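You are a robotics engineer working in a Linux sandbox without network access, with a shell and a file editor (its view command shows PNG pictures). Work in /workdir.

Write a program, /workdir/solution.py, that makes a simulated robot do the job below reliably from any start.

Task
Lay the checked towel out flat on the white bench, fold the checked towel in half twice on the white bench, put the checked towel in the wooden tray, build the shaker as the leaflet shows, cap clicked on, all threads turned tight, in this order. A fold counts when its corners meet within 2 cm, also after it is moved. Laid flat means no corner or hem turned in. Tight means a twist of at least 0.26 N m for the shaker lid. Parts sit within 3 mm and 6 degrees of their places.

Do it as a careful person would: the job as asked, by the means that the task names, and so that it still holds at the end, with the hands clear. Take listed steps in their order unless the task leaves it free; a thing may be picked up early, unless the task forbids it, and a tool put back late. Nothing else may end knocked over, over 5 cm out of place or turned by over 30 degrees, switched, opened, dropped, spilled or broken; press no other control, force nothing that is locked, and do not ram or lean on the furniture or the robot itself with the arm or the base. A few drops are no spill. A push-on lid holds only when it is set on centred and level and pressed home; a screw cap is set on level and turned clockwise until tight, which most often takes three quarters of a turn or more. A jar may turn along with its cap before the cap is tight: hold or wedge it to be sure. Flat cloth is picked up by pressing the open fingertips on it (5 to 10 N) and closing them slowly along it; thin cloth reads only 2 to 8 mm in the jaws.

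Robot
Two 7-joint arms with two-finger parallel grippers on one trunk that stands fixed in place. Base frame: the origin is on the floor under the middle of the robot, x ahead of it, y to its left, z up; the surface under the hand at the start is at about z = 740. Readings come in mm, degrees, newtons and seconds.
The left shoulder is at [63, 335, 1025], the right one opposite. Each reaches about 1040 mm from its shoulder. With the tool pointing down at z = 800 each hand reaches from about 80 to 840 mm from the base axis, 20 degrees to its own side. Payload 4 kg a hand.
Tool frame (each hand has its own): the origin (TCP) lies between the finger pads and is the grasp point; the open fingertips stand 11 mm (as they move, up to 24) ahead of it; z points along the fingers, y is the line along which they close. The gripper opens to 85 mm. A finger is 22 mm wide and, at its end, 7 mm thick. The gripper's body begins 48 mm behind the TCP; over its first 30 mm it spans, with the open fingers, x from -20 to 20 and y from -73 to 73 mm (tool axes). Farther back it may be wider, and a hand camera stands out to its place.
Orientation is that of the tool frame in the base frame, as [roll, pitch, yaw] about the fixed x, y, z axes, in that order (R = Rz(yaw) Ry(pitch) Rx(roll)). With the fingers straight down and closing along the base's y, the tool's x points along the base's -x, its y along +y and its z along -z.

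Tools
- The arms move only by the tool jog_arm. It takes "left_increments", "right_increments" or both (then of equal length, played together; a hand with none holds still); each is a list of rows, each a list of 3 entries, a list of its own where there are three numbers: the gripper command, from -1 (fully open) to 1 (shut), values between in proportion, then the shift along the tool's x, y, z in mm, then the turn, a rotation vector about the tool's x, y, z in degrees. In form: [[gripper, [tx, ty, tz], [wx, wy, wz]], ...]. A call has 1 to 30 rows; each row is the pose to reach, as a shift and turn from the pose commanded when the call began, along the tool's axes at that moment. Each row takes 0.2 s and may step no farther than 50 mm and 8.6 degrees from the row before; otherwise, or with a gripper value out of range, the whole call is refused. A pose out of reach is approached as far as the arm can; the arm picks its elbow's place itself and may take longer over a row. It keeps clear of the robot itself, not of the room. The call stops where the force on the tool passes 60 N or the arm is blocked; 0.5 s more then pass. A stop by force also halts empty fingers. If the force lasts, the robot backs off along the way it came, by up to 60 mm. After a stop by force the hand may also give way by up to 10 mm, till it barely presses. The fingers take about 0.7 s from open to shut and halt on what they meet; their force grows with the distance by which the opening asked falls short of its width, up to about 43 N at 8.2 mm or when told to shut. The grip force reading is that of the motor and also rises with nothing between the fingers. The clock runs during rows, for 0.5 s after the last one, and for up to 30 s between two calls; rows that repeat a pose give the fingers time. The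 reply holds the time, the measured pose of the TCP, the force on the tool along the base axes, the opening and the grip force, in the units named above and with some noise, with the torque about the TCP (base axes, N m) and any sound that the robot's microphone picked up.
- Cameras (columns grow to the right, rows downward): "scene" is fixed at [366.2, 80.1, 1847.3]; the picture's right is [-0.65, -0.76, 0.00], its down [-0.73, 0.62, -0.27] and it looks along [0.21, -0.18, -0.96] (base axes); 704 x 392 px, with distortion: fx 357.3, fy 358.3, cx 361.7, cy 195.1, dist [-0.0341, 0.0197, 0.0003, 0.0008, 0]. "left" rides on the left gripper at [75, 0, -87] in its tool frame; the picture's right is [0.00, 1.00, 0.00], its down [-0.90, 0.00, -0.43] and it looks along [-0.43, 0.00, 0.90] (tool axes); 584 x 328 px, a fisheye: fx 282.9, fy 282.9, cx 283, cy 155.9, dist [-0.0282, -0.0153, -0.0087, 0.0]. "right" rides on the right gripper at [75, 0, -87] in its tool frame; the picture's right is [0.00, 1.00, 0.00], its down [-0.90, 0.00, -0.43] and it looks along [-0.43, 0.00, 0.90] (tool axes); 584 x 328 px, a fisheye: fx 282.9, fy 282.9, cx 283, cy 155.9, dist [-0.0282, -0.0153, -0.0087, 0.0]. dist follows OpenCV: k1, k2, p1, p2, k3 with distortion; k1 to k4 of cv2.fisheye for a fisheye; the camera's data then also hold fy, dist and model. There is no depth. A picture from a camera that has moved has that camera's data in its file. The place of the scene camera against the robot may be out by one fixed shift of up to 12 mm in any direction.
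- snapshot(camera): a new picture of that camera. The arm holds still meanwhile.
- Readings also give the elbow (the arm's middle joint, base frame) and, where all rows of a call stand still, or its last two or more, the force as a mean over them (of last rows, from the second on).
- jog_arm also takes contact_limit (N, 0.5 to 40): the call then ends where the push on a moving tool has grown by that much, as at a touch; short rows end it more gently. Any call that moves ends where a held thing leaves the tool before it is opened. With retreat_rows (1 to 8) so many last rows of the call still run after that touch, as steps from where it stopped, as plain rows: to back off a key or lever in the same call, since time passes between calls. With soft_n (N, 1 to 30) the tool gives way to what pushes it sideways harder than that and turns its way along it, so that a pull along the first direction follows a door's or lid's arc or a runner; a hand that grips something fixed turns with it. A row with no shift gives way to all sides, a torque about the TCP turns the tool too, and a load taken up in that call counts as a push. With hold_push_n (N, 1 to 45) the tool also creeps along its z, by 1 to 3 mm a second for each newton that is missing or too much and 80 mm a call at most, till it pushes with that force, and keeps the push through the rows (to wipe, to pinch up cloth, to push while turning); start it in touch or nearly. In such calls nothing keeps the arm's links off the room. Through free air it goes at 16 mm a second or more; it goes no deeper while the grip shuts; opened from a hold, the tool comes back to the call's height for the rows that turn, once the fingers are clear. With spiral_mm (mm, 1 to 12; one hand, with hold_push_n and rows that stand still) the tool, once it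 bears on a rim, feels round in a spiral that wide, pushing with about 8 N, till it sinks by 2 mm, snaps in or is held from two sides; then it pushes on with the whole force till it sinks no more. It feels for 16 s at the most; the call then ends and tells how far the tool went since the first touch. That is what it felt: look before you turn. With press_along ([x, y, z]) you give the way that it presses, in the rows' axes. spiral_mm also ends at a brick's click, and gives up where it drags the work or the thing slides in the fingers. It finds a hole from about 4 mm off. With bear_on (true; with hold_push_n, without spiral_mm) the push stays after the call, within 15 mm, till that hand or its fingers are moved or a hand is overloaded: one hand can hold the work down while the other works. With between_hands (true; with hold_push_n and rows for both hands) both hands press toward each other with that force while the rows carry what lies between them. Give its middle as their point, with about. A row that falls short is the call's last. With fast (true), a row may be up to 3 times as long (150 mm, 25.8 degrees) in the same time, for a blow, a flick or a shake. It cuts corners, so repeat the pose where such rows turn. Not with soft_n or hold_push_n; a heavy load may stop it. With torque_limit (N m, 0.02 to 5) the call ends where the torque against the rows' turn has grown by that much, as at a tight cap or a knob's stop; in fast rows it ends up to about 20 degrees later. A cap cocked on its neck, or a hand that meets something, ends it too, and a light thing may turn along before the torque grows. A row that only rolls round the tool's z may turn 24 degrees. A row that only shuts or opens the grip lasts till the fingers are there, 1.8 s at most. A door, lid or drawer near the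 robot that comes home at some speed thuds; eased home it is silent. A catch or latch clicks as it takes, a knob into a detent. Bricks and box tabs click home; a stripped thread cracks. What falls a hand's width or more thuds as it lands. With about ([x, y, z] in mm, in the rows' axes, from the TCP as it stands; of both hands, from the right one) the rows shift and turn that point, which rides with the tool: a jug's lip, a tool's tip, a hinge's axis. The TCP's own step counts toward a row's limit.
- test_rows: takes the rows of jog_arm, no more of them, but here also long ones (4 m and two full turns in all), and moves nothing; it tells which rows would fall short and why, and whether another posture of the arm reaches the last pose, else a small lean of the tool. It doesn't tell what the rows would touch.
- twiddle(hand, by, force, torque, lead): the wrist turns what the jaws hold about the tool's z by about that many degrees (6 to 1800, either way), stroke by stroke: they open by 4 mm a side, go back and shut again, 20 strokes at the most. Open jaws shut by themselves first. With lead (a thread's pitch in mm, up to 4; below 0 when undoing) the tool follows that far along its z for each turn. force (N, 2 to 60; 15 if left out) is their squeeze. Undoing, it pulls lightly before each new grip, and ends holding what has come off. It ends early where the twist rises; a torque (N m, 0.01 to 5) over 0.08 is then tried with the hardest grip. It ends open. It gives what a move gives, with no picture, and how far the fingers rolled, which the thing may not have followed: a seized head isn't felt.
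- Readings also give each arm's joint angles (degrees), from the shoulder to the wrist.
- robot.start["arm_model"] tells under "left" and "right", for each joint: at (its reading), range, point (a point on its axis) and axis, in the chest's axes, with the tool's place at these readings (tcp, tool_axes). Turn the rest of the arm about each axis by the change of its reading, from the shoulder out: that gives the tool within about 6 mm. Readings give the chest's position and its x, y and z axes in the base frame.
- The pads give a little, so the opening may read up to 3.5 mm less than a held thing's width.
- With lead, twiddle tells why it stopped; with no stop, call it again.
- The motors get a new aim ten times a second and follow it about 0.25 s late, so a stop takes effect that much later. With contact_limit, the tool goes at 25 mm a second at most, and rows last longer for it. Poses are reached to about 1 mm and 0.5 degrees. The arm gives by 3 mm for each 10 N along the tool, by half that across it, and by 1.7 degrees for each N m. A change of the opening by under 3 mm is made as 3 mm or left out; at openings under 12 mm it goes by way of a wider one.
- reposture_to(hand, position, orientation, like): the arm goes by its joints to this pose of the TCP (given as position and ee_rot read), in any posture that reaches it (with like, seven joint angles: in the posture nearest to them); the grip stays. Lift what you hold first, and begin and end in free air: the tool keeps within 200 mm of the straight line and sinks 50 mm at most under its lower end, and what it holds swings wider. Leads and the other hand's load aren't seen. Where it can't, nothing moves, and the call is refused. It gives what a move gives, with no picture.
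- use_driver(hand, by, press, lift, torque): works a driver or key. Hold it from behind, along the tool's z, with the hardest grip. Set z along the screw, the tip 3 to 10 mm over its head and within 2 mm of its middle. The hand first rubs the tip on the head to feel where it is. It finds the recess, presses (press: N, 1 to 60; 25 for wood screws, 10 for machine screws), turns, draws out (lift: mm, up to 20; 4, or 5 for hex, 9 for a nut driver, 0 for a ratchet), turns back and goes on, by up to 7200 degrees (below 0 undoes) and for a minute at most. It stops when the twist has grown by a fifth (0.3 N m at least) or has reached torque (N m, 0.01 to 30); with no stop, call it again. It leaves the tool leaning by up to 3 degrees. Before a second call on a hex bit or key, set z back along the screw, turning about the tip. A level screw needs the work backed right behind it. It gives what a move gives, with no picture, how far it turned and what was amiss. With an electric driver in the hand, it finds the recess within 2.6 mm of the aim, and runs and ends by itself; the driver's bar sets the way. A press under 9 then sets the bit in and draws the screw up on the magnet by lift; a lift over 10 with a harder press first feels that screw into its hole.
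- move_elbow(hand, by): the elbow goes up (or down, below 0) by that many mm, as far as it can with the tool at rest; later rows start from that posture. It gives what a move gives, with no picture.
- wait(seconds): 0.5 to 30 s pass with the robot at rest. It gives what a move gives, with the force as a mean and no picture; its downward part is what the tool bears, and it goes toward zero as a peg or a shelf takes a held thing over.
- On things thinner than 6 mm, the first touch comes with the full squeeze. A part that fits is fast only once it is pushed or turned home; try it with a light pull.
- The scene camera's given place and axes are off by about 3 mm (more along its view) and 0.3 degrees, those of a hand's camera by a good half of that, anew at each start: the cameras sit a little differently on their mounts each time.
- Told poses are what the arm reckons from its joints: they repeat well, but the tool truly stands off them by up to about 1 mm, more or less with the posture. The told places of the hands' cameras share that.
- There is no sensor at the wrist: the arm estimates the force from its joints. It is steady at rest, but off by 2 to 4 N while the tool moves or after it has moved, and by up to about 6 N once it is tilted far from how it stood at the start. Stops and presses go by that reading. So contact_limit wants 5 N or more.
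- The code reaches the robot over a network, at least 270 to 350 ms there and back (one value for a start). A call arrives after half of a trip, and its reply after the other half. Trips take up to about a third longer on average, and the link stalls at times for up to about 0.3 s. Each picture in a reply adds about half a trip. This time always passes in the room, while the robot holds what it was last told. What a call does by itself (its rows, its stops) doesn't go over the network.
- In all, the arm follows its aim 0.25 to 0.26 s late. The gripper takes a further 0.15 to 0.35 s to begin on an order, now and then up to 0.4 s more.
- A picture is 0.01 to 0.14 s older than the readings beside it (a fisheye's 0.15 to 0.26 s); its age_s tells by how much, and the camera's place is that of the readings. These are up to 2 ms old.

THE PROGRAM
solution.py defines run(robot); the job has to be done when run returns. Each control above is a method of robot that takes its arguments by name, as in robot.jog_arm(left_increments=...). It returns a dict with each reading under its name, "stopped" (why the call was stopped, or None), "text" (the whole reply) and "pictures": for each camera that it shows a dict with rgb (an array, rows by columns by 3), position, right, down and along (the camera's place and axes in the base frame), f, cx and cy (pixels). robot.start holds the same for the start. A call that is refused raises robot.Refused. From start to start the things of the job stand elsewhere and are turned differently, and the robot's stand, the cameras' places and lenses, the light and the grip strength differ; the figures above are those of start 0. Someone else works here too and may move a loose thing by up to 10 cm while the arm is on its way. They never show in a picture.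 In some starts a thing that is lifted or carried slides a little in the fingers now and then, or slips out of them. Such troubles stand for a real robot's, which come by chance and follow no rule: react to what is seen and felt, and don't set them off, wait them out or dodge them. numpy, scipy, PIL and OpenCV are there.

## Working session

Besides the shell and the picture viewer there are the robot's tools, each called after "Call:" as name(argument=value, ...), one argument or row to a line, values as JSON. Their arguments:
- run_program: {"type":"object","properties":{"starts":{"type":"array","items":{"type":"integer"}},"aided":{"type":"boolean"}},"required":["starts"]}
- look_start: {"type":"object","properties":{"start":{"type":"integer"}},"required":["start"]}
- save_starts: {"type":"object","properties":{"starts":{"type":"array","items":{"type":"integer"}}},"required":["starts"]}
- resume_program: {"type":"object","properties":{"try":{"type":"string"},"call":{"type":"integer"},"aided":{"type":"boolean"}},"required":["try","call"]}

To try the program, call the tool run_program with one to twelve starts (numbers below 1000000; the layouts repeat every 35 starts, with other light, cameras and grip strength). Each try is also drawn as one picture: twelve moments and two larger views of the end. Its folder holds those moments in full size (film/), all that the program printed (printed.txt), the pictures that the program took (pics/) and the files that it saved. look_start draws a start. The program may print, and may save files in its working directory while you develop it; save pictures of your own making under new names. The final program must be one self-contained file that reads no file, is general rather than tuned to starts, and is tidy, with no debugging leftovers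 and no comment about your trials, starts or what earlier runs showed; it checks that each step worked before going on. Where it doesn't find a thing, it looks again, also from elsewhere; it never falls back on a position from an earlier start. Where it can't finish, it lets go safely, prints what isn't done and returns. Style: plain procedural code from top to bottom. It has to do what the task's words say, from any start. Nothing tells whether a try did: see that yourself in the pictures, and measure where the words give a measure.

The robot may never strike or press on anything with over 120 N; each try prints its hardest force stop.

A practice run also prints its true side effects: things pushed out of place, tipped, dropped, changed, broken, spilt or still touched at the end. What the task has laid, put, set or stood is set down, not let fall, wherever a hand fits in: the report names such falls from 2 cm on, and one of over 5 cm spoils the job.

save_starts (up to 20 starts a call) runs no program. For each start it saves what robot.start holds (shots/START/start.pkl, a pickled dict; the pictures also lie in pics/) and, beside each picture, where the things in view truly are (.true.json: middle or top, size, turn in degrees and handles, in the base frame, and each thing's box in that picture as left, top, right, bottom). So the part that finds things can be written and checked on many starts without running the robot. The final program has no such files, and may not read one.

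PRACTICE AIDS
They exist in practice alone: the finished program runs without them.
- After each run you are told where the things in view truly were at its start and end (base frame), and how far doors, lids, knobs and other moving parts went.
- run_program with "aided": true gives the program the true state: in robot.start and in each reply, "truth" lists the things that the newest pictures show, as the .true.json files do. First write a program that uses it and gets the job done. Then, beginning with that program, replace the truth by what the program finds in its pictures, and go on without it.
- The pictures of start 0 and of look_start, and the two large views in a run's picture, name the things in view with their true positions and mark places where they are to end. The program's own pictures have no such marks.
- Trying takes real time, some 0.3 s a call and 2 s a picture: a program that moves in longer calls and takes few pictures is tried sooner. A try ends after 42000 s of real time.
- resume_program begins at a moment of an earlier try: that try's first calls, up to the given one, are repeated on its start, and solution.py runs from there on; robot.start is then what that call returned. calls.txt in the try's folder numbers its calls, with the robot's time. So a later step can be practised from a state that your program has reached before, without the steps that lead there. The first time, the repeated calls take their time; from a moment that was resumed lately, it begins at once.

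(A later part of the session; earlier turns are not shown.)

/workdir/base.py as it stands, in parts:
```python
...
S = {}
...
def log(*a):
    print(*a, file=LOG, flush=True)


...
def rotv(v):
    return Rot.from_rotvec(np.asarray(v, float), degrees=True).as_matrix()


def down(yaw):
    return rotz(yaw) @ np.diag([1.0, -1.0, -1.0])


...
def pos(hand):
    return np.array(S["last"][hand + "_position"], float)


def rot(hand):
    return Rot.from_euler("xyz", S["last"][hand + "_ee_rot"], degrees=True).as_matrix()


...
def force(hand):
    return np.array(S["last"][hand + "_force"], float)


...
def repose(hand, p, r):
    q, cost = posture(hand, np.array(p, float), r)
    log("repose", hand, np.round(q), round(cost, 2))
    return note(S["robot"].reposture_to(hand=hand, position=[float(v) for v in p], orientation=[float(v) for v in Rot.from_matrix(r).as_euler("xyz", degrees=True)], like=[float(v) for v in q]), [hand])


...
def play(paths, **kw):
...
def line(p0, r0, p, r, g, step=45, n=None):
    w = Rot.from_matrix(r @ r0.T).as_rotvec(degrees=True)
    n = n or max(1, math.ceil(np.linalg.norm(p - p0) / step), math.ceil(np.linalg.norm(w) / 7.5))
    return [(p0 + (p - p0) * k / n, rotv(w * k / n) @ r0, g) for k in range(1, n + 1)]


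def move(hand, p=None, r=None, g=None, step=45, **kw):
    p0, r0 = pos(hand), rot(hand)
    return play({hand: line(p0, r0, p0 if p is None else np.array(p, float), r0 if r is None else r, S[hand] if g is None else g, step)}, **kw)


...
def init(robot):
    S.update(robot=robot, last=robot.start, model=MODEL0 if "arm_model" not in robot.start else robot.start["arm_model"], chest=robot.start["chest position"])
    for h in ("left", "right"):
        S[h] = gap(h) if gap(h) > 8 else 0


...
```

View /tmp/o.png

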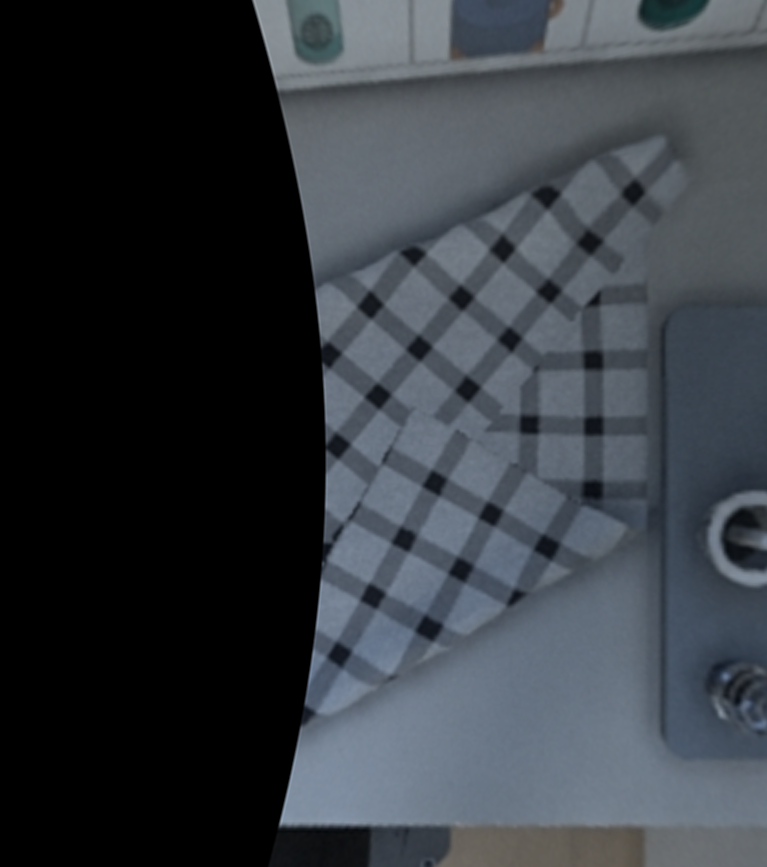

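View /tmp/m.png

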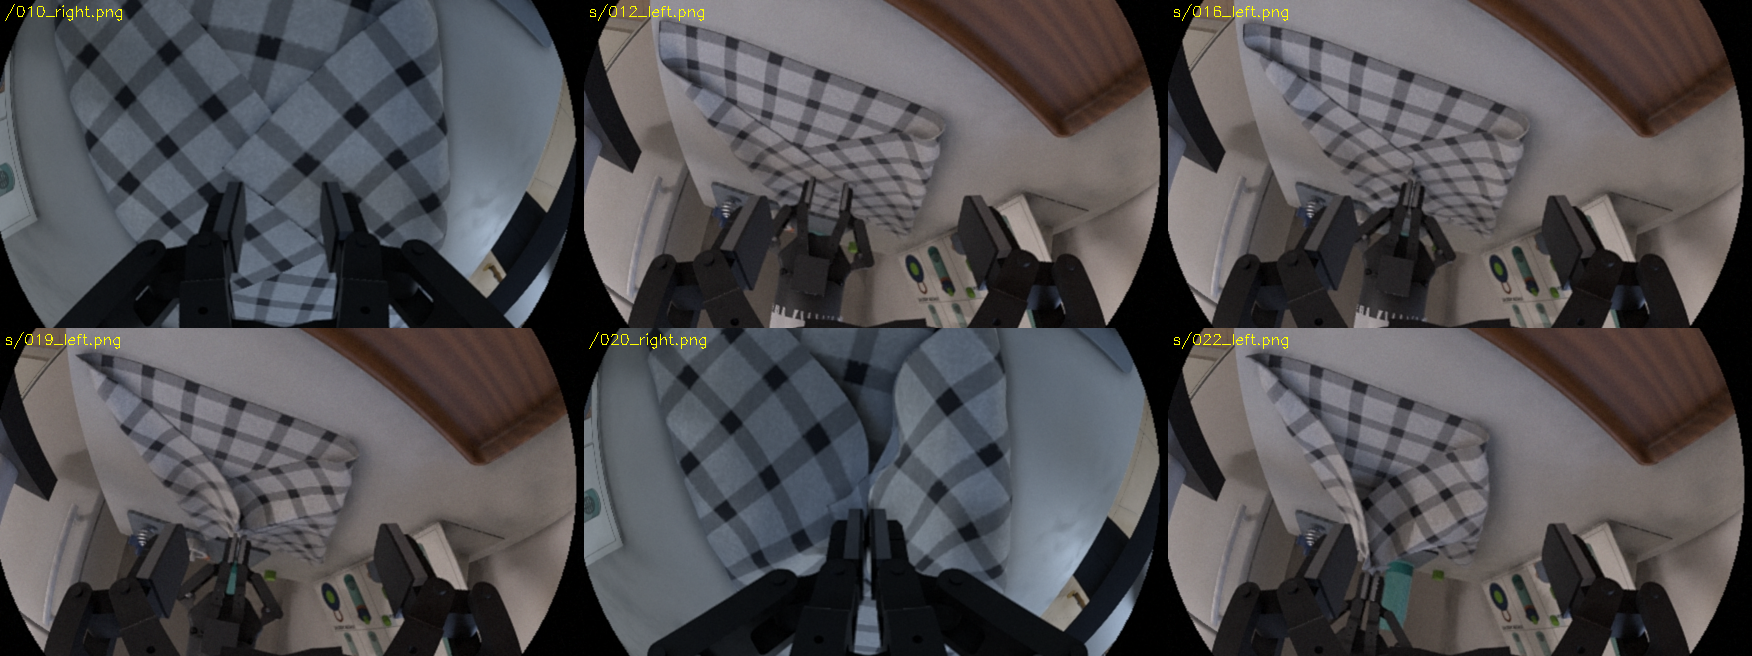

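```bash
cd /workdir
python3 - <<'E'
import pickle
tab={}
for s in range(35):
    st=pickle.load(open(f'/workdir/shots/{s}/start.pkl','rb'));tab[s]=st['left_position'][:2]+st['right_position'][:2]
open('/workdir/which.py','w').write('TAB='+repr(tab)+'''
def which(robot):
    v=np.array(robot.start['left_position'][:2]+robot.start['right_position'][:2])
    return min(TAB,key=lambda s:np.linalg.norm(np.array(TAB[s])-v))
def tru(name,reply=None):
    for t in (reply or S['last']).get('truth',[]):
        if t['name']==name: return t
def tw(tag='',cam=None):
    r=S['last']
    if cam:
        S['n']+=1;r=S['robot'].snapshot(camera=cam)
    t=tru('checked towel',r)
    if t: log('   TW',tag,t['own_corners'],t['lies_open'],t['top_z'])
    return np.array(t['own_corners']) if t else None
def unit(v):
    v=np.array(v,float);return v/np.linalg.norm(v)
def yaw_for(axis,near):
    y=math.degrees(math.atan2(axis[1],axis[0]))+90
    return (y-near+90)%180-90+near
def pinch(spots,g0=35,push=6,shift=None):
    play({h:line(pos(h),rot(h),np.r_[c,772.],down(y),g0,n=4) for h,(c,y) in spots.items()})
    gs=[g0]*3+list(np.linspace(g0,0,int(g0/4)+1)[1:])+[0]*3
    play({h:[(pos(h)+(0 if shift is None else np.r_[shift[h],0]*(g0-g)/2),rot(h),g) for g in gs] for h in spots},hold_push_n=push)
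def arc(h,to,height,z1=772,n=16):
    p0=pos(h);r=rot(h);path=[]
    for k in range(1,n+1):
        a=math.pi*k/n;s=(1-math.cos(a))/2
        path.append((np.r_[p0[:2]+(to-p0[:2])*s,p0[2]+(z1-p0[2])*s+height*math.sin(a)],r,0))
    return path
def mirror(p,a,b):
    u=unit(b-a);d=p-a;return a+2*(d@u)*u-d
''')
E
cat > t3.py <<'E'
def run(robot):
    init(robot);v={1:0,3:1,0:2,6:3}[which(robot)]
    A,B,C,D=np.array(tru('checked towel')['own_corners'])[:,:2]
    o=A-[397,43];Q=o+[565,-268];P=o+[650,38];U=o+[793,-273]
    out=unit(mirror(B,A,Q)-B)
    if v==0: c=B+unit(Q-B)*75+unit(A-B)*18
    elif v==1: c=B+out*18
    elif v==2: c=B+out*18
    else: c=B+out*25
    y=yaw_for(out,-50)
    repose('right',[*c,900],down(y))
    if v==3:
        pin=B-out*140
        repose('left',[*pin,900],down(yaw_for(out,90)))
        move('left',[*pin,772],g=0);play({'left':[(pos('left'),rot('left'),0)]*4},hold_push_n=12,bear_on=True)
        move('right',[*c,772],g=0)
        play({'right':[(pos('right'),rot('right'),0)]*3},hold_push_n=4)
        for k in range(3):
            play({'right':line(pos('right'),rot('right'),pos('right')+np.r_[out*65,0],rot('right'),0,step=15)},hold_push_n=4)
            tw('wipe','scene')
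        move('right',pos('right')+[0,0,150]);move('left',pos('left')+[0,0,150],g=85)
        tw('end','scene');return
    repose('left',[480,200,1080],down(-90))
    pinch({'right':(c,y)},*[(35,6),(20,3),(35,2)][v])
    tw('pinched','right')
    to=mirror(c,A,Q)
    path=arc('right',to,np.linalg.norm(to-c)*0.35)
    play({'right':path[:8]});tw('mid','scene')
    play({'right':path[8:]});tw('end','right')
    move('right',g=40);move('right',pos('right')+[0,0,120])
    tw('released','scene')
    c=D+unit(mirror(D,P,U)-D)*18
    y=yaw_for(mirror(D,P,U)-D,90)
    repose('right',[*c,900],down(y))
    pinch({'right':(c,y)},30,6)
    tw('pinched','right')
    to=mirror(c,P,U);to[0]=min(to[0],o[0]+790)
    path=arc('right',to,np.linalg.norm(to-c)*0.35)
    play({'right':path[:8]});tw('mid','scene')
    play({'right':path[8:]});tw('end','right')
    move('right',g=40);move('right',pos('right')+[-20,0,120])
    repose('right',[*(o+[640,-120]),1080],down(180-10))
    tw('released','right')
E
cat base.py which.py t3.py > solution.py
```

```text
(no output)
```

Call:
run_program(
  starts=[1,3,0,6],
  aided=true,
)

```text
start 1: the program ran to its end; ended at 71 s after 24 calls; force stops 0; side effects: none; picture: runs/006_start1/film.png
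truly, at the start (base frame, mm): checked towel middle [604.0, -120.0, 743.0], its own corners [[397.0, 43.0, 744.0], [636.0, -129.0, 743.0], [773.0, -298.0, 741.0], [538.0, -103.0, 742.0]], 57% lying open; white bench top [730.0, 210.0, 740.0], turned -90.0 degrees; linen tray top [607.0, 223.0, 746.0], turned -98.0 degrees; shaker bottle middle [650.0, -398.0, 823.0], turned -90.0 degrees; wire mixing ball middle [470.0, -318.0, 768.0], turned -90.0 degrees; strainer middle [560.0, -318.0, 767.0], turned -90.0 degrees; carry ring middle [558.0, -402.0, 752.0], turned -90.0 degrees; shaker lid middle [446.0, -442.0, 765.0], turned -126.0 degrees; spout cap middle [748.0, -433.0, 750.0], turned 161.0 degrees; grey draining board middle [560.0, -360.0, 746.0], turned -90.0 degrees
truly, at the end (base frame, mm): checked towel middle [594.0, -128.0, 743.0], its own corners [[398.0, 39.0, 747.0], [525.0, -189.0, 742.0], [774.0, -298.0, 741.0], [539.0, -106.0, 742.0]], 63% lying open; white bench top [730.0, 210.0, 740.0], turned -90.0 degrees; linen tray top [607.0, 223.0, 746.0], turned -98.0 degrees; shaker bottle middle [650.0, -398.0, 823.0], turned -90.0 degrees; wire mixing ball middle [470.0, -318.0, 768.0], turned -90.0 degrees; strainer middle [560.0, -318.0, 767.0], turned -90.0 degrees; carry ring middle [558.0, -402.0, 752.0], turned -90.0 degrees; shaker lid middle [446.0, -442.0, 765.0], turned -126.0 degrees; spout cap middle [748.0, -433.0, 750.0], turned 161.0 degrees; wooden tray middle [607.0, 223.0, 752.0], turned -98.0 degrees; shaker leaflet middle [938.0, -220.0, 873.0], turned -84.0 degrees; grey draining board middle [560.0, -360.0, 746.0], turned -90.0 degrees; pink t-shirt middle [571.0, 483.0, 773.0], its own corners (two of the hem, then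 the upper outer ends) [[566.0, 485.0, 768.0], [570.0, 457.0, 741.0], [589.0, 532.0, 741.0], [615.0, 384.0, 741.0]], the middle of its top edge [643.0, 473.0, 742.0], 18% lying open

start 3: the program ran to its end; ended at 85 s after 24 calls; force stops 0; side effects: none; picture: runs/006_start3/film.png
truly, at the start (base frame, mm): checked towel middle [604.0, -120.0, 743.0], its own corners [[397.0, 43.0, 744.0], [636.0, -129.0, 743.0], [773.0, -298.0, 741.0], [538.0, -103.0, 742.0]], 57% lying open; white bench top [730.0, 210.0, 740.0], turned -90.0 degrees; linen tray top [582.0, 166.0, 746.0], turned -87.0 degrees; shaker bottle middle [689.0, -421.0, 823.0], turned 116.0 degrees; wire mixing ball middle [470.0, -318.0, 768.0], turned -90.0 degrees; strainer middle [560.0, -318.0, 767.0], turned -90.0 degrees; carry ring middle [558.0, -402.0, 752.0], turned -90.0 degrees; shaker lid middle [448.0, -444.0, 765.0], turned 37.0 degrees; spout cap middle [461.0, -243.0, 750.0], turned -18.0 degrees; grey draining board middle [560.0, -360.0, 746.0], turned -90.0 degrees; wooden tray middle [582.0, 166.0, 752.0], turned -87.0 degrees
truly, at the end (base frame, mm): checked towel middle [657.0, -94.0, 747.0], its own corners [[542.0, 54.0, 742.0], [713.0, -24.0, 741.0], [775.0, -297.0, 741.0], [604.0, -73.0, 761.0]], 37% lying open; white bench top [730.0, 210.0, 740.0], turned -90.0 degrees; linen tray top [582.0, 166.0, 746.0], turned -87.0 degrees; shaker bottle middle [689.0, -421.0, 823.0], turned 116.0 degrees; wire mixing ball middle [470.0, -318.0, 768.0], turned -90.0 degrees; strainer middle [560.0, -318.0, 767.0], turned -90.0 degrees; carry ring middle [558.0, -402.0, 752.0], turned -90.0 degrees; shaker lid middle [448.0, -444.0, 765.0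], turned 37.0 degrees; spout cap middle [467.0, -243.0, 750.0], turned -30.0 degrees; wooden tray middle [582.0, 166.0, 752.0], turned -87.0 degrees; shaker leaflet middle [938.0, -147.0, 873.0], turned -93.0 degrees; grey draining board middle [560.0, -360.0, 746.0], turned -90.0 degrees; pink t-shirt middle [571.0, 483.0, 773.0], its own corners (two of the hem, then the upper outer ends) [[566.0, 485.0, 768.0], [570.0, 457.0, 741.0], [589.0, 532.0, 741.0], [615.0, 384.0, 741.0]], the middle of its top edge [643.0, 473.0, 742.0], 18% lying open

start 0: the program ran to its end; ended at 73 s after 24 calls; force stops 0; side effects: none; picture: runs/006_start0/film.png
truly, at the start (base frame, mm): checked towel middle [554.0, -120.0, 743.0], its own corners [[347.0, 43.0, 744.0], [586.0, -129.0, 743.0], [723.0, -298.0, 741.0], [488.0, -103.0, 742.0]], 57% lying open; white bench top [680.0, 210.0, 740.0], turned -90.0 degrees; linen tray top [576.0, 215.0, 746.0], turned -75.0 degrees; shaker bottle middle [656.0, -438.0, 823.0], turned -16.0 degrees; wire mixing ball middle [441.0, -326.0, 768.0], turned -88.0 degrees; strainer middle [531.0, -323.0, 767.0], turned -88.0 degrees; carry ring middle [533.0, -407.0, 752.0], turned -88.0 degrees; shaker lid middle [409.0, -460.0, 764.0], turned -154.0 degrees; spout cap middle [663.0, -356.0, 758.0], turned 114.0 degrees; grey draining board middle [533.0, -365.0, 746.0], turned -88.0 degrees; wooden tray middle [576.0, 215.0, 752.0], turned -75.0 degrees
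truly, at the end (base frame, mm): checked towel middle [623.0, -83.0, 749.0], its own corners [[521.0, 86.0, 748.0], [736.0, 0.0, 741.0], [723.0, -297.0, 741.0], [577.0, -63.0, 743.0]], 40% lying open; white bench top [680.0, 210.0, 740.0], turned -90.0 degrees; linen tray top [576.0, 215.0, 746.0], turned -75.0 degrees; shaker bottle middle [656.0, -438.0, 823.0], turned -16.0 degrees; wire mixing ball middle [441.0, -326.0, 768.0], turned -88.0 degrees; strainer middle [531.0, -323.0, 767.0], turned -88.0 degrees; carry ring middle [533.0, -407.0, 752.0], turned -88.0 degrees; shaker lid middle [409.0, -460.0, 764.0], turned -154.0 degrees; spout cap middle [663.0, -356.0, 758.0], turned 114.0 degrees; wooden tray middle [576.0, 215.0, 752.0], turned -75.0 degrees; shaker leaflet middle [896.0, -166.0, 873.0], turned -96.0 degrees; pink t-shirt middle [521.0, 483.0, 773.0], its own corners (two of the hem, then the upper outer ends) [[516.0, 485.0, 768.0], [520.0, 457.0, 741.0], [539.0, 532.0, 741.0], [565.0, 384.0, 741.0]], the middle of its top edge [593.0, 473.0, 742.0], 18% lying open; grey draining board middle [533.0, -365.0, 746.0], turned -88.0 degrees

start 6: the program crashed; ended at 13 s after 2 calls; force stops 0; side effects: none; picture: runs/006_start6/film.png
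truly, at the start (base frame, mm): checked towel middle [554.0, -120.0, 743.0], its own corners [[347.0, 43.0, 744.0], [586.0, -129.0, 743.0], [723.0, -298.0, 741.0], [488.0, -103.0, 742.0]], 57% lying open; white bench top [680.0, 210.0, 740.0], turned -90.0 degrees; linen tray top [570.0, 249.0, 746.0], turned -93.0 degrees; shaker bottle middle [653.0, -436.0, 823.0], turned 28.0 degrees; wire mixing ball middle [444.0, -251.0, 759.0], turned 13.0 degrees; strainer middle [523.0, -329.0, 767.0], turned -88.0 degrees; carry ring middle [524.0, -413.0, 752.0], turned -88.0 degrees; shaker lid middle [417.0, -468.0, 763.0], turned 53.0 degrees; spout cap middle [608.0, -327.0, 758.0], turned -88.0 degrees; grey draining board middle [524.0, -371.0, 746.0], turned -88.0 degrees
truly, at the end (base frame, mm): checked towel middle [554.0, -120.0, 743.0], its own corners [[347.0, 43.0, 744.0], [586.0, -129.0, 743.0], [723.0, -298.0, 741.0], [488.0, -103.0, 742.0]], 57% lying open; white bench top [680.0, 210.0, 740.0], turned -90.0 degrees; linen tray top [570.0, 249.0, 746.0], turned -93.0 degrees; shaker bottle middle [653.0, -436.0, 823.0], turned 28.0 degrees; wire mixing ball middle [444.0, -251.0, 759.0], turned 13.0 degrees; strainer middle [523.0, -329.0, 767.0], turned -88.0 degrees; carry ring middle [524.0, -413.0, 752.0], turned -88.0 degrees; shaker lid middle [417.0, -468.0, 763.0], turned 53.0 degrees; spout cap middle [608.0, -327.0, 758.0], turned -88.0 degrees; grey draining board middle [524.0, -371.0, 746.0], turned -88.0 degrees; shaker leaflet middle [887.0, -193.0, 873.0], turned -98.0 degrees; wooden tray middle [570.0, 249.0, 752.0], turned -93.0 degrees
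Traceback (most recent call last):
  File "solution.py", line 187, in run
    repose('left',[*pin,900],down(yaw_for(out,90)))
    ~~~~~~^^^^^^^^^^^^^^^^^^^^^^^^^^^^^^^^^^^^^^^^^
  File "solution.py", line 100, in repose
    return note(S["robot"].reposture_to(hand=hand, position=[float(v) for v in p], orientation=[float(v) for v in Rot.from_matrix(r).as_euler("xyz", degrees=True)], like=[float(v) for v in q]), [hand])
                ~~~~~~~~~~~~~~~~~~~~~~~^^^^^^^^^^^^^^^^^^^^^^^^^^^^^^^^^^^^^^^^^^^^^^^^^^^^^^^^^^^^^^^^^^^^^^^^^^^^^^^^^^^^^^^^^^^^^^^^^^^^^^^^^^^^^^^^^^^^^^^^^^^^^^^^^^^^^^^^^^^^^^^^^^^^^^^^^
Refused: it found no way there; nothing moved
```

```bash
cd /workdir; cat > lg.sh <<'E'
#!/bin/bash
# compact log view
sed -E 's/ M \[[^]]*\]//; s/ q \[[^]]*\]//; s/ el \[[^]]*\]//; s/stopped in row.*changed by.*/CONTACT/' $1/log.txt | grep -v '^repose' | grep -v '>> CONTACT' | grep -v ' snap '
E
chmod +x lg.sh; for s in 1 3 0; do echo == $s; ./lg.sh runs/006_start$s | cut -c1-150; done; cat runs/006_start6/log.txt
```

```text
== 1
1 t 12.4 w22 r [587.7, -185.3, 899.8] [-180.0, 0.2, -61.4] F [-0.4, -1.5, 1.0] gap 85.0 0.1 
2 t 17.0 w33 l [480.2, 200.4, 1080.2] [179.8, -0.1, -89.8] F [-1.1, -0.5, 0.3] gap 85.0 0.1 
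3 t 19.2 w39 r [587.3, -185.8, 772.5] [179.9, -0.1, -62.0] F [-1.1, -1.3, 1.8] gap 35.3 0.0 
4 t 24.3 w75 r [587.4, -184.9, 767.2] [-179.8, -0.2, -61.9] F [-1.5, 1.1, 6.2] gap 2.1 40.2 
   TW pinched [[398.0, 38.0, 744.0], [629.0, -141.0, 746.0], [773.0, -297.0, 741.0], [538.0, -104.0, 742.0]] 0.55 762.0
6 t 27.3 w102 r [534.9, -214.7, 809.0] [-179.8, -0.2, -62.0] F [-0.5, -0.6, 2.7] gap 2.1 39.5 
   TW mid [[400.0, 38.0, 749.0], [564.0, -173.0, 746.0], [773.0, -297.0, 741.0], [538.0, -104.0, 742.0]] 0.58 794.0
8 t 30.2 w126 r [483.5, -240.6, 771.8] [180.0, -0.2, -62.0] F [-1.8, -0.2, 0.6] gap 2.1 39.7 
   TW end [[398.0, 39.0, 747.0], [522.0, -190.0, 742.0], [773.0, -297.0, 741.0], [538.0, -104.0, 742.0]] 0.63 764.0
10 t 32.5 w140 r [483.8, -240.5, 772.1] [-179.9, -0.2, -62.0] F [-1.7, -0.2, 0.4] gap 39.9 0.0 
11 t 34.1 w143 r [484.4, -240.2, 892.5] [-179.9, -0.3, -62.0] F [-1.1, -0.4, 1.4] gap 39.9 0.0 
   TW released [[398.0, 39.0, 747.0], [525.0, -189.0, 742.0], [773.0, -297.0, 741.0], [538.0, -104.0, 742.0]] 0.63 764.0
13 t 43.9 w162 r [554.4, -95.3, 899.5] [180.0, 0.2, 114.6] F [-0.5, -1.2, -0.3] gap 39.9 0.0 
14 t 45.5 w166 r [554.1, -95.0, 772.6] [-179.9, -0.1, 114.6] F [-0.9, -0.9, 2.4] gap 30.1 0.0 
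15 t 54.6 w224 r [554.8, -95.0, 767.0] [179.8, 0.0, 114.6] F [0.4, -0.7, 5.9] gap 0.3 0.9 
   TW pinched [[398.0, 39.0, 747.0], [525.0, -189.0, 742.0], [774.0, -298.0, 741.0], [542.0, -102.0, 742.0]] 0.62 764.0
17 t 57.5 w239 r [671.3, -35.8, 859.1] [-179.9, 0.0, 114.6] F [-1.3, -1.0, 0.9] gap 0.0 0.0 
   TW mid [[398.0, 39.0, 747.0], [525.0, -189.0, 742.0], [774.0, -298.0, 741.0], [539.0, -106.0, 742.0]] 0.63 763.0
19 t 59.8 w245 r [712.0, -15.4, 856.1] [179.6, -0.4, 114.6] F [-1.5, -1.5, 2.0] gap 0.0 0.2 
    >> right hand out of reach, approached as far as the arm can: row 2 (row 2: joint 4 at its end (1 is at the shoulder); short by 6.0 mm and 0.0 deg
   TW end [[398.0, 39.0, 747.0], [525.0, -189.0, 742.0], [774.0, -298.0, 741.0], [539.0, -106.0, 742.0]] 0.63 763.0
21 t 62.0 w251 r [712.1, -15.6, 856.5] [179.5, -0.3, 114.6] F [-1.5, -1.6, 1.6] gap 39.9 0.0 
22 t 65.7 w260 r [700.3, -16.4, 915.8] [179.0, 0.1, 114.6] F [-0.4, -0.9, 0.9] gap 39.9 0.1 
    >> right hand out of reach, approached as far as the arm can: row 2 (row 2: joint 4 at its end (1 is at the shoulder); short by 21.0 mm and 0.0 de
23 t 69.8 w269 r [639.7, -120.5, 1080.8] [179.8, 0.1, 170.0] F [-1.4, -0.3, 1.5] gap 39.9 0.0 
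   TW released [[398.0, 39.0, 747.0], [525.0, -189.0, 742.0], [774.0, -298.0, 741.0], [539.0, -106.0, 742.0]] 0.63 763.0
== 3
1 t 12.8 w25 r [620.3, -137.1, 900.3] [179.8, -0.1, -61.5] F [-1.2, 1.6, 0.2] gap 85.1 0.1 
2 t 17.4 w36 l [479.6, 199.7, 1080.7] [179.8, 0.1, -90.2] F [2.0, -1.7, -1.0] gap 85.1 0.1 
3 t 19.5 w42 r [619.9, -137.8, 771.6] [-179.9, 0.1, -61.6] F [0.0, 1.5, 0.9] gap 20.0 0.0 
4 t 37.4 w178 r [620.2, -137.7, 767.9] [180.0, 0.0, -61.6] F [-1.2, 1.1, 3.0] gap 0.0 0.1 
   TW pinched [[397.0, 43.0, 744.0], [634.0, -130.0, 743.0], [773.0, -298.0, 741.0], [540.0, -102.0, 742.0]] 0.56 761.0
6 t 40.2 w195 r [522.4, -190.2, 845.8] [-179.9, 0.0, -61.6] F [0.0, 1.8, -0.2] gap 0.0 0.0 
   TW mid [[397.0, 43.0, 744.0], [636.0, -127.0, 743.0], [773.0, -298.0, 741.0], [539.0, -102.0, 742.0]] 0.56 761.0
8 t 43.9 w205 r [426.3, -242.2, 771.9] [180.0, 0.0, -61.6] F [-0.2, 1.8, 0.8] gap 0.0 0.0 
   TW end [[397.0, 43.0, 744.0], [636.0, -127.0, 743.0], [773.0, -298.0, 741.0], [539.0, -102.0, 742.0]] 0.56 761.0
10 t 46.0 w211 r [426.2, -242.2, 771.9] [180.0, 0.0, -61.6] F [-0.1, 1.8, 0.8] gap 40.0 0.0 
11 t 48.2 w216 r [426.5, -242.3, 891.3] [180.0, 0.0, -61.6] F [-1.6, 1.3, -1.0] gap 40.0 0.1 
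   TW released [[397.0, 43.0, 744.0], [636.0, -127.0, 743.0], [773.0, -298.0, 741.0], [539.0, -102.0, 742.0]] 0.56 761.0
13 t 58.0 w237 r [554.3, -95.4, 899.7] [-180.0, 0.3, 114.7] F [-0.9, 0.9, 0.4] gap 40.0 0.2 
14 t 60.4 w245 r [554.5, -94.7, 772.6] [-180.0, -0.2, 114.6] F [-0.3, 1.4, 0.2] gap 30.1 0.2 
15 t 69.5 w343 r [555.3, -93.9, 767.7] [179.7, -0.5, 114.8] F [0.6, 0.9, 5.7] gap 1.6 23.9 
   TW pinched [[398.0, 41.0, 745.0], [627.0, -122.0, 743.0], [773.0, -298.0, 741.0], [543.0, -101.0, 741.0]] 0.54 762.0
17 t 72.3 w375 r [671.4, -35.6, 857.2] [-179.8, -0.5, 114.7] F [-1.5, 1.5, 0.0] gap 1.6 23.9 
   TW mid [[516.0, 52.0, 742.0], [661.0, -35.0, 757.0], [774.0, -297.0, 741.0], [575.0, -87.0, 764.0]] 0.37 846.0
19 t 74.6 w407 r [713.2, -14.9, 857.5] [179.2, -0.2, 114.7] F [-1.1, -0.5, 0.9] gap 1.6 23.7 
    >> right hand out of reach, approached as far as the arm can: row 2 (row 2: joint 4 at its end (1 is at the shoulder); short by 5.0 mm and 0.0 deg
   TW end [[549.0, 54.0, 743.0], [709.0, -17.0, 755.0], [774.0, -297.0, 741.0], [607.0, -68.0, 773.0]] 0.36 846.0
21 t 76.8 w429 r [713.3, -15.2, 857.6] [179.3, -0.2, 114.7] F [-0.8, 0.0, 1.1] gap 39.7 0.1 
22 t 80.5 w441 r [701.5, -16.1, 916.8] [178.7, -0.2, 114.7] F [-0.3, 1.8, 0.0] gap 39.7 0.0 
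    >> right hand out of reach, approached as far as the arm can: row 2 (row 2: joint 4 at its end (1 is at the shoulder); short by 21.0 mm and 0.0 de
23 t 84.6 w455 r [639.8, -119.7, 1080.7] [179.9, 0.2, 169.9] F [-0.8, 1.2, -0.8] gap 39.7 0.2 
   TW released [[542.0, 54.0, 742.0], [713.0, -24.0, 741.0], [775.0, -297.0, 741.0], [604.0, -73.0, 761.0]] 0.37 776.0
== 0
1 t 12.9 w41 r [570.2, -138.2, 900.1] [179.9, 0.2, -61.6] F [-0.3, 0.1, 2.3] gap 85.3 0.0 
2 t 17.5 w51 l [480.2, 200.3, 1080.2] [179.8, -0.1, -89.9] F [-1.0, 0.5, -0.4] gap 85.3 0.0 
3 t 19.2 w55 r [570.9, -137.1, 772.5] [179.9, -0.3, -61.6] F [0.3, -0.4, 1.6] gap 34.9 0.0 
4 t 24.4 w80 r [570.3, -137.5, 771.6] [-179.8, 0.0, -61.6] F [-1.5, -1.5, 1.3] gap 0.0 33.2 
   TW pinched [[347.0, 43.0, 744.0], [586.0, -129.0, 743.0], [723.0, -298.0, 741.0], [488.0, -103.0, 742.0]] 0.57 762.0
6 t 27.5 w92 r [473.4, -189.7, 849.1] [-179.7, 0.0, -61.6] F [0.4, 0.7, 1.0] gap 0.0 33.4 
   TW mid [[347.0, 43.0, 744.0], [586.0, -129.0, 743.0], [723.0, -298.0, 741.0], [488.0, -103.0, 742.0]] 0.57 762.0
8 t 30.6 w100 r [375.1, -242.9, 771.6] [-179.8, 0.0, -61.6] F [0.0, 1.1, 1.9] gap 0.0 33.0 
   TW end [[347.0, 43.0, 744.0], [586.0, -129.0, 743.0], [723.0, -298.0, 741.0], [488.0, -103.0, 742.0]] 0.57 762.0
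10 t 32.8 w106 r [375.0, -242.9, 772.1] [179.9, -0.2, -61.6] F [0.6, -0.6, 2.0] gap 39.9 0.0 
11 t 34.4 w109 r [374.8, -242.7, 892.7] [180.0, -0.2, -61.6] F [2.0, 0.0, 2.1] gap 39.9 0.1 
   TW released [[347.0, 43.0, 744.0], [586.0, -129.0, 743.0], [723.0, -298.0, 741.0], [488.0, -103.0, 742.0]] 0.57 762.0
13 t 44.1 w130 r [504.1, -95.9, 900.2] [-179.9, 0.1, 114.7] F [-0.8, -1.0, -0.3] gap 39.9 0.1 
14 t 45.7 w135 r [504.7, -94.6, 771.3] [-180.0, -0.1, 114.7] F [-0.3, -0.7, 2.2] gap 30.0 0.0 
15 t 57.4 w225 r [505.5, -94.1, 767.5] [179.8, 0.0, 114.8] F [-0.1, -0.3, 6.1] gap 2.3 12.6 
   TW pinched [[348.0, 41.0, 745.0], [580.0, -119.0, 743.0], [723.0, -298.0, 741.0], [495.0, -100.0, 741.0]] 0.55 759.0
17 t 60.3 w261 r [621.6, -36.2, 859.2] [-179.8, -0.1, 114.8] F [-0.6, -0.6, 0.4] gap 2.3 12.9 
   TW mid [[465.0, 71.0, 755.0], [676.0, -41.0, 800.0], [723.0, -298.0, 741.0], [528.0, -87.0, 760.0]] 0.37 848.0
19 t 63.2 w285 r [707.0, 6.1, 835.6] [179.3, -0.1, 114.9] F [0.1, 0.3, 1.2] gap 2.3 12.6 
    >> right hand out of reach, approached as far as the arm can: row 5 (row 5: joint 4 at its end (1 is at the shoulder); short by 20.0 mm and 0.0 de
   TW end [[520.0, 85.0, 747.0], [754.0, -7.0, 763.0], [723.0, -297.0, 741.0], [577.0, -63.0, 743.0]] 0.38 824.0
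21 t 65.4 w305 r [707.0, 6.2, 835.8] [179.3, -0.1, 114.9] F [0.2, 0.4, 1.2] gap 40.3 0.0 
22 t 68.4 w313 r [693.1, 6.0, 904.5] [178.8, 0.0, 114.9] F [0.6, 0.2, 1.1] gap 40.3 0.1 
    >> right hand out of reach, approached as far as the arm can: row 2 (row 2: joint 4 at its end (1 is at the shoulder); short by 11.0 mm and 0.0 de
23 t 72.5 w323 r [590.2, -119.9, 1080.3] [180.0, -0.2, 169.8] F [-1.3, -0.3, 1.5] gap 40.3 0.0 
   TW released [[521.0, 86.0, 748.0], [736.0, 0.0, 741.0], [723.0, -297.0, 741.0], [577.0, -63.0, 743.0]] 0.4 780.0
repose right [ 20.  38.   0.  80.   0.  62. -82.] 0.0
1 t 12.6 w22 r [563.6, -141.1, 900.2] [179.8, 0.2, -61.3] F [-1.7, -0.2, -2.0] M [-0.1, -0.26, 0.04] gap 85.2 0.0 q [20, 38, 0, 79, 0, 63, -82] el [306, -245, 1355] 
repose left [  33.   74.   60.    5.  -59.   99. -147.] 502.84
```

```bash
cd /workdir
ls -la --time-style=full-iso runs/006_start*/log.txt runs/006_start*/film.png
cat > cloth.py <<'E'
SHOULDER = {"left": np.array([63.0, 335.0, 1025.0]), "right": np.array([63.0, -335.0, 1025.0])}


def azimuth(hand, p):
    d = np.asarray(p)[:2] - SHOULDER[hand][:2]
    return math.degrees(math.atan2(d[1], d[0]))


def heading(deg):
    return np.array([math.cos(math.radians(deg)), math.sin(math.radians(deg)), 0.0])


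def lean(hand, p, yaw, toward=None, least=0.0):
    a = azimuth(hand, p) if toward is None else toward
    for t in np.arange(least, 60, 0.5):
        r = rotv(heading(a - 90) * t) @ down(yaw)
        if np.linalg.norm(p - 309.5 * r[:, 2] - SHOULDER[hand]) < 705:
            break
    return r


def glide(hand, p, yaw, g=None, toward=None, **kw):
    p = np.array(p, float)
    return move(hand, p, lean(hand, p, yaw, toward), g, **kw)


def pinch(hand, c, yaw, g0=30, push=6, shift=0.0):
    p = np.r_[c, 772.0]
    r = lean(hand, p + [0, 0, 10], yaw, yaw if abs(yaw - azimuth(hand, p)) < 60 else None)
    p[2] = 749 + 23 * -r[2, 2] + 11 * abs(r[2, 0])
    p[:2] -= r[:2, 2] * 23 - np.sign(r[2, 0]) * r[:2, 0] * 11 * min(1, abs(r[2, 0]) / 0.15)
    move(hand, p + [0, 0, 30], r, g0)
    play({hand: line(pos(hand), rot(hand), p, r, g0, n=3) + [(p, r, g0)] * 2})
    bias = -force(hand) @ r[:, 2]
    gs = [g0] * 3 + list(np.linspace(g0, 13, max(2, int((g0 - 13) / 4) + 1))[1:]) + [0] * 3
    play({hand: [(pos(hand) + r[:, 1] * shift * (g0 - g) / 2, rot(hand), g) for g in gs]}, hold_push_n=float(np.clip(push + bias, 3, 14)))


def swing(hand, to, height, z1=772, n=16, yaw=None):
    p0, r0 = pos(hand), rot(hand)
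    y0 = math.degrees(math.atan2(r0[0, 1], -r0[1, 1]))
    yaw = y0 if yaw is None else yaw
    path = []
    fix = Rot.from_matrix(r0 @ lean(hand, p0, y0).T).as_rotvec(degrees=True)
    for k in range(1, n + 1):
        a = math.pi * k / n
        s = (1 - math.cos(a)) / 2
        p = np.r_[p0[:2] + (to - p0[:2]) * s, p0[2] + (z1 - p0[2]) * s + height * math.sin(a)]
        path.append((p, rotv(fix * max(0, 1 - 2 * k / n)) @ lean(hand, p, y0 + (yaw - y0) * s), 0))
    return path


def let_go(hands, g=30, up=90):
    play({h: [(pos(h), rot(h), g)] * 2 for h in hands})
    paths = {}
    for h in hands:
        p = pos(h) + [0, 0, up * 0.5] - rot(h)[:, 2] * up * 0.5
        paths[h] = line(pos(h), rot(h), p, rot(h), g, n=5)
    play(paths)


def overhead(hand, c, z=1060):
    a = azimuth(hand, c)
    p = np.r_[c, z] - heading(a) * 90
    r = rotv(heading(a - 90) * 25) @ down(a)
    return p, r
E
python3 - <<'E'
import re
s=open('/workdir/which.py').read()
a=s.index('def pinch');b=s.index('def mirror')
open('/workdir/which.py','w').write(s[:a]+s[b:])
E
cat > t4.py <<'E'
def run(robot):
    init(robot);v={1:0,2:1,0:2,13:3}[which(robot)]
    A,B,C,D=np.array(tru('checked towel')['own_corners'])[:,:2]
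    o=A-[397,43];Q=o+[565,-268];P=o+[650,38];U=o+[793,-273]
    out=unit(mirror(B,A,Q)-B);B1=mirror(B,A,Q);D1=mirror(D,P,U)
    c=B+unit(Q-B)*75+unit(A-B)*18
    y=[yaw_for(out,-50),azimuth('right',c),yaw_for(out,-50),yaw_for(out,-50)+90][v]
    repose('left',[430,250,1080],down(-30))
    repose('right',[*c,900],down(y))
    pinch('right',c,y,30)
    play({'right':swing('right',c+out*90,25,n=10)})
    let_go(['right'])
    B=tw('predrag','right')[1,:2]
    c=B+out*[15,15,20,10][v]
    pinch('right',c,y,[30,30,36,24][v])
    tw('pinched','right')
    to=B1-out*[15,15,15,10][v]
    play({'right':swing('right',to,np.linalg.norm(to-c)*0.3)})
    let_go(['right'])
    D=tw('B out','right')[3,:2]
    out=unit(D1-D)
    move('right',[430,-330,1000],down(0))
    c=D+out*15
    y=azimuth('left',c) if v in(1,3) else yaw_for(out,-50)
    p=np.r_[c,880];repose('left',p,lean('left',p,y))
    pinch('left',c,y,30)
    to=D1-out*20
    play({'left':swing('left',to,np.linalg.norm(to-c)*0.33,n=20)})
    tw('D held','left')
    let_go(['left'])
    move('left',[430,250,1080],down(-30))
    move('right',*overhead('right',o+[610,-120]))
    tw('flat','right');tw('','scene')
E
cat base.py which.py cloth.py t4.py > solution.py
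```

```text
-rw-r--r-- 1 agent agent 1443107 1970-01-01 00:00:00.000000000 +0000 runs/006_start0/film.png
-rw-r--r-- 1 agent agent    4112 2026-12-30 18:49:38.576958239 +0000 runs/006_start0/log.txt
-rw-r--r-- 1 agent agent 1414546 1970-01-01 00:00:00.000000000 +0000 runs/006_start1/film.png
-rw-r--r-- 1 agent agent    4137 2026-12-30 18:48:43.848955930 +0000 runs/006_start1/log.txt
-rw-r--r-- 1 agent agent 1381506 1970-01-01 00:00:00.000000000 +0000 runs/006_start3/film.png
-rw-r--r-- 1 agent agent    4124 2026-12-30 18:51:52.732963897 +0000 runs/006_start3/log.txt
-rw-r--r-- 1 agent agent  950612 1970-01-01 00:00:00.000000000 +0000 runs/006_start6/film.png
-rw-r--r-- 1 agent agent     283 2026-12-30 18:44:36.332945491 +0000 runs/006_start6/log.txt
```

Call:
run_program(
  starts=[1,2,0,13],
  aided=true,
)

```text
start 1: the program ran to its end; ended at 87 s after 30 calls; force stops 0; side effects: none; picture: runs/007_start1/film.png
truly, at the start (base frame, mm): checked towel middle [604.0, -120.0, 743.0], its own corners [[397.0, 43.0, 744.0], [636.0, -129.0, 743.0], [773.0, -298.0, 741.0], [538.0, -103.0, 742.0]], 57% lying open; white bench top [730.0, 210.0, 740.0], turned -90.0 degrees; linen tray top [607.0, 223.0, 746.0], turned -98.0 degrees; shaker bottle middle [650.0, -398.0, 823.0], turned -90.0 degrees; wire mixing ball middle [470.0, -318.0, 768.0], turned -90.0 degrees; strainer middle [560.0, -318.0, 767.0], turned -90.0 degrees; carry ring middle [558.0, -402.0, 752.0], turned -90.0 degrees; shaker lid middle [446.0, -442.0, 765.0], turned -126.0 degrees; spout cap middle [748.0, -433.0, 750.0], turned 161.0 degrees; grey draining board middle [560.0, -360.0, 746.0], turned -90.0 degrees
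truly, at the end (base frame, mm): checked towel middle [618.0, -117.0, 742.0], its own corners [[395.0, 41.0, 741.0], [466.0, -196.0, 751.0], [838.0, -272.0, 742.0], [818.0, 21.0, 757.0]], 95% lying open; white bench top [730.0, 210.0, 740.0], turned -90.0 degrees; linen tray top [607.0, 223.0, 746.0], turned -98.0 degrees; shaker bottle middle [650.0, -398.0, 823.0], turned -90.0 degrees; wire mixing ball middle [470.0, -318.0, 768.0], turned -90.0 degrees; strainer middle [560.0, -318.0, 767.0], turned -90.0 degrees; carry ring middle [558.0, -402.0, 752.0], turned -90.0 degrees; spout cap middle [748.0, -433.0, 750.0], turned 161.0 degrees; grey draining board middle [560.0, -360.0, 746.0], turned -90.0 degrees; wooden tray middle [607.0, 223.0, 752.0], turned -98.0 degrees; pink t-shirt middle [571.0, 483.0, 773.0], its own corners (two of the hem, then the upper outer ends) [[566.0, 485.0, 768.0], [570.0, 457.0, 741.0], [589.0, 532.0, 741.0], [615.0, 384.0, 741.0]], the middle of its top edge [643.0, 473.0, 742.0], 18% lying open

start 2: the program ran to its end; ended at 77 s after 30 calls; force stops 0; side effects: none; picture: runs/007_start2/film.png
truly, at the start (base frame, mm): checked towel middle [604.0, -220.0, 743.0], its own corners [[397.0, -57.0, 744.0], [636.0, -229.0, 743.0], [773.0, -398.0, 741.0], [538.0, -203.0, 742.0]], 57% lying open; white bench top [730.0, 110.0, 740.0], turned -90.0 degrees; linen tray top [698.0, 138.0, 746.0], turned -99.0 degrees; shaker bottle middle [668.0, -516.0, 823.0], turned -124.0 degrees; wire mixing ball middle [470.0, -418.0, 768.0], turned -90.0 degrees; strainer middle [560.0, -418.0, 767.0], turned -90.0 degrees; carry ring middle [558.0, -502.0, 752.0], turned -90.0 degrees; shaker lid middle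 [427.0, -483.0, 767.0], turned -173.0 degrees; spout cap middle [472.0, -562.0, 750.0], turned -161.0 degrees; wooden tray middle [698.0, 138.0, 752.0], turned -99.0 degrees; grey draining board middle [560.0, -460.0, 746.0], turned -90.0 degrees
truly, at the end (base frame, mm): checked towel middle [637.0, -210.0, 742.0], its own corners [[407.0, -52.0, 742.0], [583.0, -298.0, 742.0], [847.0, -369.0, 742.0], [841.0, -66.0, 754.0]], 86% lying open; white bench top [730.0, 110.0, 740.0], turned -90.0 degrees; linen tray top [698.0, 138.0, 746.0], turned -99.0 degrees; shaker bottle middle [668.0, -516.0, 823.0], turned -124.0 degrees; wire mixing ball middle [470.0, -418.0, 768.0], turned -90.0 degrees; strainer middle [560.0, -418.0, 767.0], turned -90.0 degrees; carry ring middle [558.0, -502.0, 752.0], turned -90.0 degrees; shaker lid middle [427.0, -483.0, 767.0], turned -173.0 degrees; spout cap middle [472.0, -562.0, 750.0], turned -161.0 degrees; pink t-shirt middle [571.0, 383.0, 773.0], its own corners (two of the hem, then the upper outer ends) [[566.0, 385.0, 768.0], [570.0, 357.0, 741.0], [589.0, 432.0, 741.0], [615.0, 284.0, 741.0]], the middle of its top edge [643.0, 373.0, 742.0], 18% lying open; grey draining board middle [560.0, -460.0, 746.0], turned -90.0 degrees; wooden tray middle [698.0, 138.0, 752.0], turned -99.0 degrees

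start 0: the program ran to its end; ended at 81 s after 30 calls; force stops 0; side effects: none; picture: runs/007_start0/film.png
truly, at the start (base frame, mm): checked towel middle [554.0, -120.0, 743.0], its own corners [[347.0, 43.0, 744.0], [586.0, -129.0, 743.0], [723.0, -298.0, 741.0], [488.0, -103.0, 742.0]], 57% lying open; white bench top [680.0, 210.0, 740.0], turned -90.0 degrees; linen tray top [576.0, 215.0, 746.0], turned -75.0 degrees; shaker bottle middle [656.0, -438.0, 823.0], turned -16.0 degrees; wire mixing ball middle [441.0, -326.0, 768.0], turned -88.0 degrees; strainer middle [531.0, -323.0, 767.0], turned -88.0 degrees; carry ring middle [533.0, -407.0, 752.0], turned -88.0 degrees; shaker lid middle [409.0, -460.0, 764.0], turned -154.0 degrees; spout cap middle [663.0, -356.0, 758.0], turned 114.0 degrees; grey draining board middle [533.0, -365.0, 746.0], turned -88.0 degrees; wooden tray middle [576.0, 215.0, 752.0], turned -75.0 degrees
truly, at the end (base frame, mm): checked towel middle [559.0, -100.0, 742.0], its own corners [[434.0, 73.0, 742.0], [425.0, -175.0, 742.0], [755.0, -277.0, 741.0], [774.0, 23.0, 754.0]], 87% lying open; white bench top [680.0, 210.0, 740.0], turned -90.0 degrees; linen tray top [576.0, 215.0, 746.0], turned -75.0 degrees; shaker bottle middle [656.0, -438.0, 823.0], turned -16.0 degrees; wire mixing ball middle [441.0, -326.0, 768.0], turned -88.0 degrees; strainer middle [531.0, -323.0, 767.0], turned -88.0 degrees; carry ring middle [533.0, -407.0, 752.0], turned -88.0 degrees; shaker lid middle [409.0, -460.0, 764.0], turned -154.0 degrees; spout cap middle [663.0, -356.0, 758.0], turned 114.0 degrees; wooden tray middle [576.0, 215.0, 752.0], turned -75.0 degrees; grey draining board middle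 [533.0, -365.0, 746.0], turned -88.0 degrees; pink t-shirt middle [521.0, 483.0, 773.0], its own corners (two of the hem, then the upper outer ends) [[516.0, 485.0, 768.0], [520.0, 457.0, 741.0], [539.0, 532.0, 741.0], [565.0, 384.0, 741.0]], the middle of its top edge [593.0, 473.0, 742.0], 18% lying open

start 13: the program ran to its end; ended at 78 s after 30 calls; force stops 0; side effects: none; picture: runs/007_start13/film.png
truly, at the start (base frame, mm): checked towel middle [504.0, -120.0, 743.0], its own corners [[297.0, 43.0, 744.0], [536.0, -129.0, 743.0], [673.0, -298.0, 741.0], [438.0, -103.0, 742.0]], 57% lying open; white bench top [630.0, 210.0, 740.0], turned -90.0 degrees; linen tray top [523.0, 216.0, 746.0], turned -93.0 degrees; shaker bottle middle [707.0, -437.0, 769.0], turned 82.0 degrees; wire mixing ball middle [370.0, -318.0, 768.0], turned -90.0 degrees; strainer middle [631.0, -365.0, 759.0], turned 91.0 degrees; carry ring middle [458.0, -402.0, 752.0], turned -90.0 degrees; shaker lid middle [362.0, -402.0, 767.0], turned -90.0 degrees; spout cap middle [296.0, -473.0, 750.0], turned -153.0 degrees; wooden tray middle [523.0, 216.0, 752.0], turned -93.0 degrees; grey draining board middle [460.0, -360.0, 746.0], turned -90.0 degrees
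truly, at the end (base frame, mm): checked towel middle [506.0, -123.0, 743.0], its own corners [[300.0, 39.0, 746.0], [545.0, -135.0, 743.0], [674.0, -299.0, 741.0], [440.0, -108.0, 742.0]], 55% lying open; white bench top [630.0, 210.0, 740.0], turned -90.0 degrees; linen tray top [523.0, 216.0, 746.0], turned -93.0 degrees; shaker bottle middle [707.0, -437.0, 769.0], turned 82.0 degrees; wire mixing ball middle [370.0, -318.0, 768.0], turned -90.0 degrees; strainer middle [631.0, -365.0, 759.0], turned 91.0 degrees; carry ring middle [458.0, -402.0, 752.0], turned -90.0 degrees; spout cap middle [296.0, -473.0, 750.0], turned -153.0 degrees; wooden tray middle [523.0, 216.0, 752.0], turned -93.0 degrees; grey draining board middle [460.0, -360.0, 746.0], turned -90.0 degrees; pink t-shirt middle [471.0, 483.0, 773.0], its own corners (two of the hem, then the upper outer ends) [[466.0, 485.0, 768.0], [470.0, 457.0, 741.0], [489.0, 532.0, 741.0], [515.0, 384.0, 741.0]], the middle of its top edge [543.0, 473.0, 742.0], 18% lying open
```

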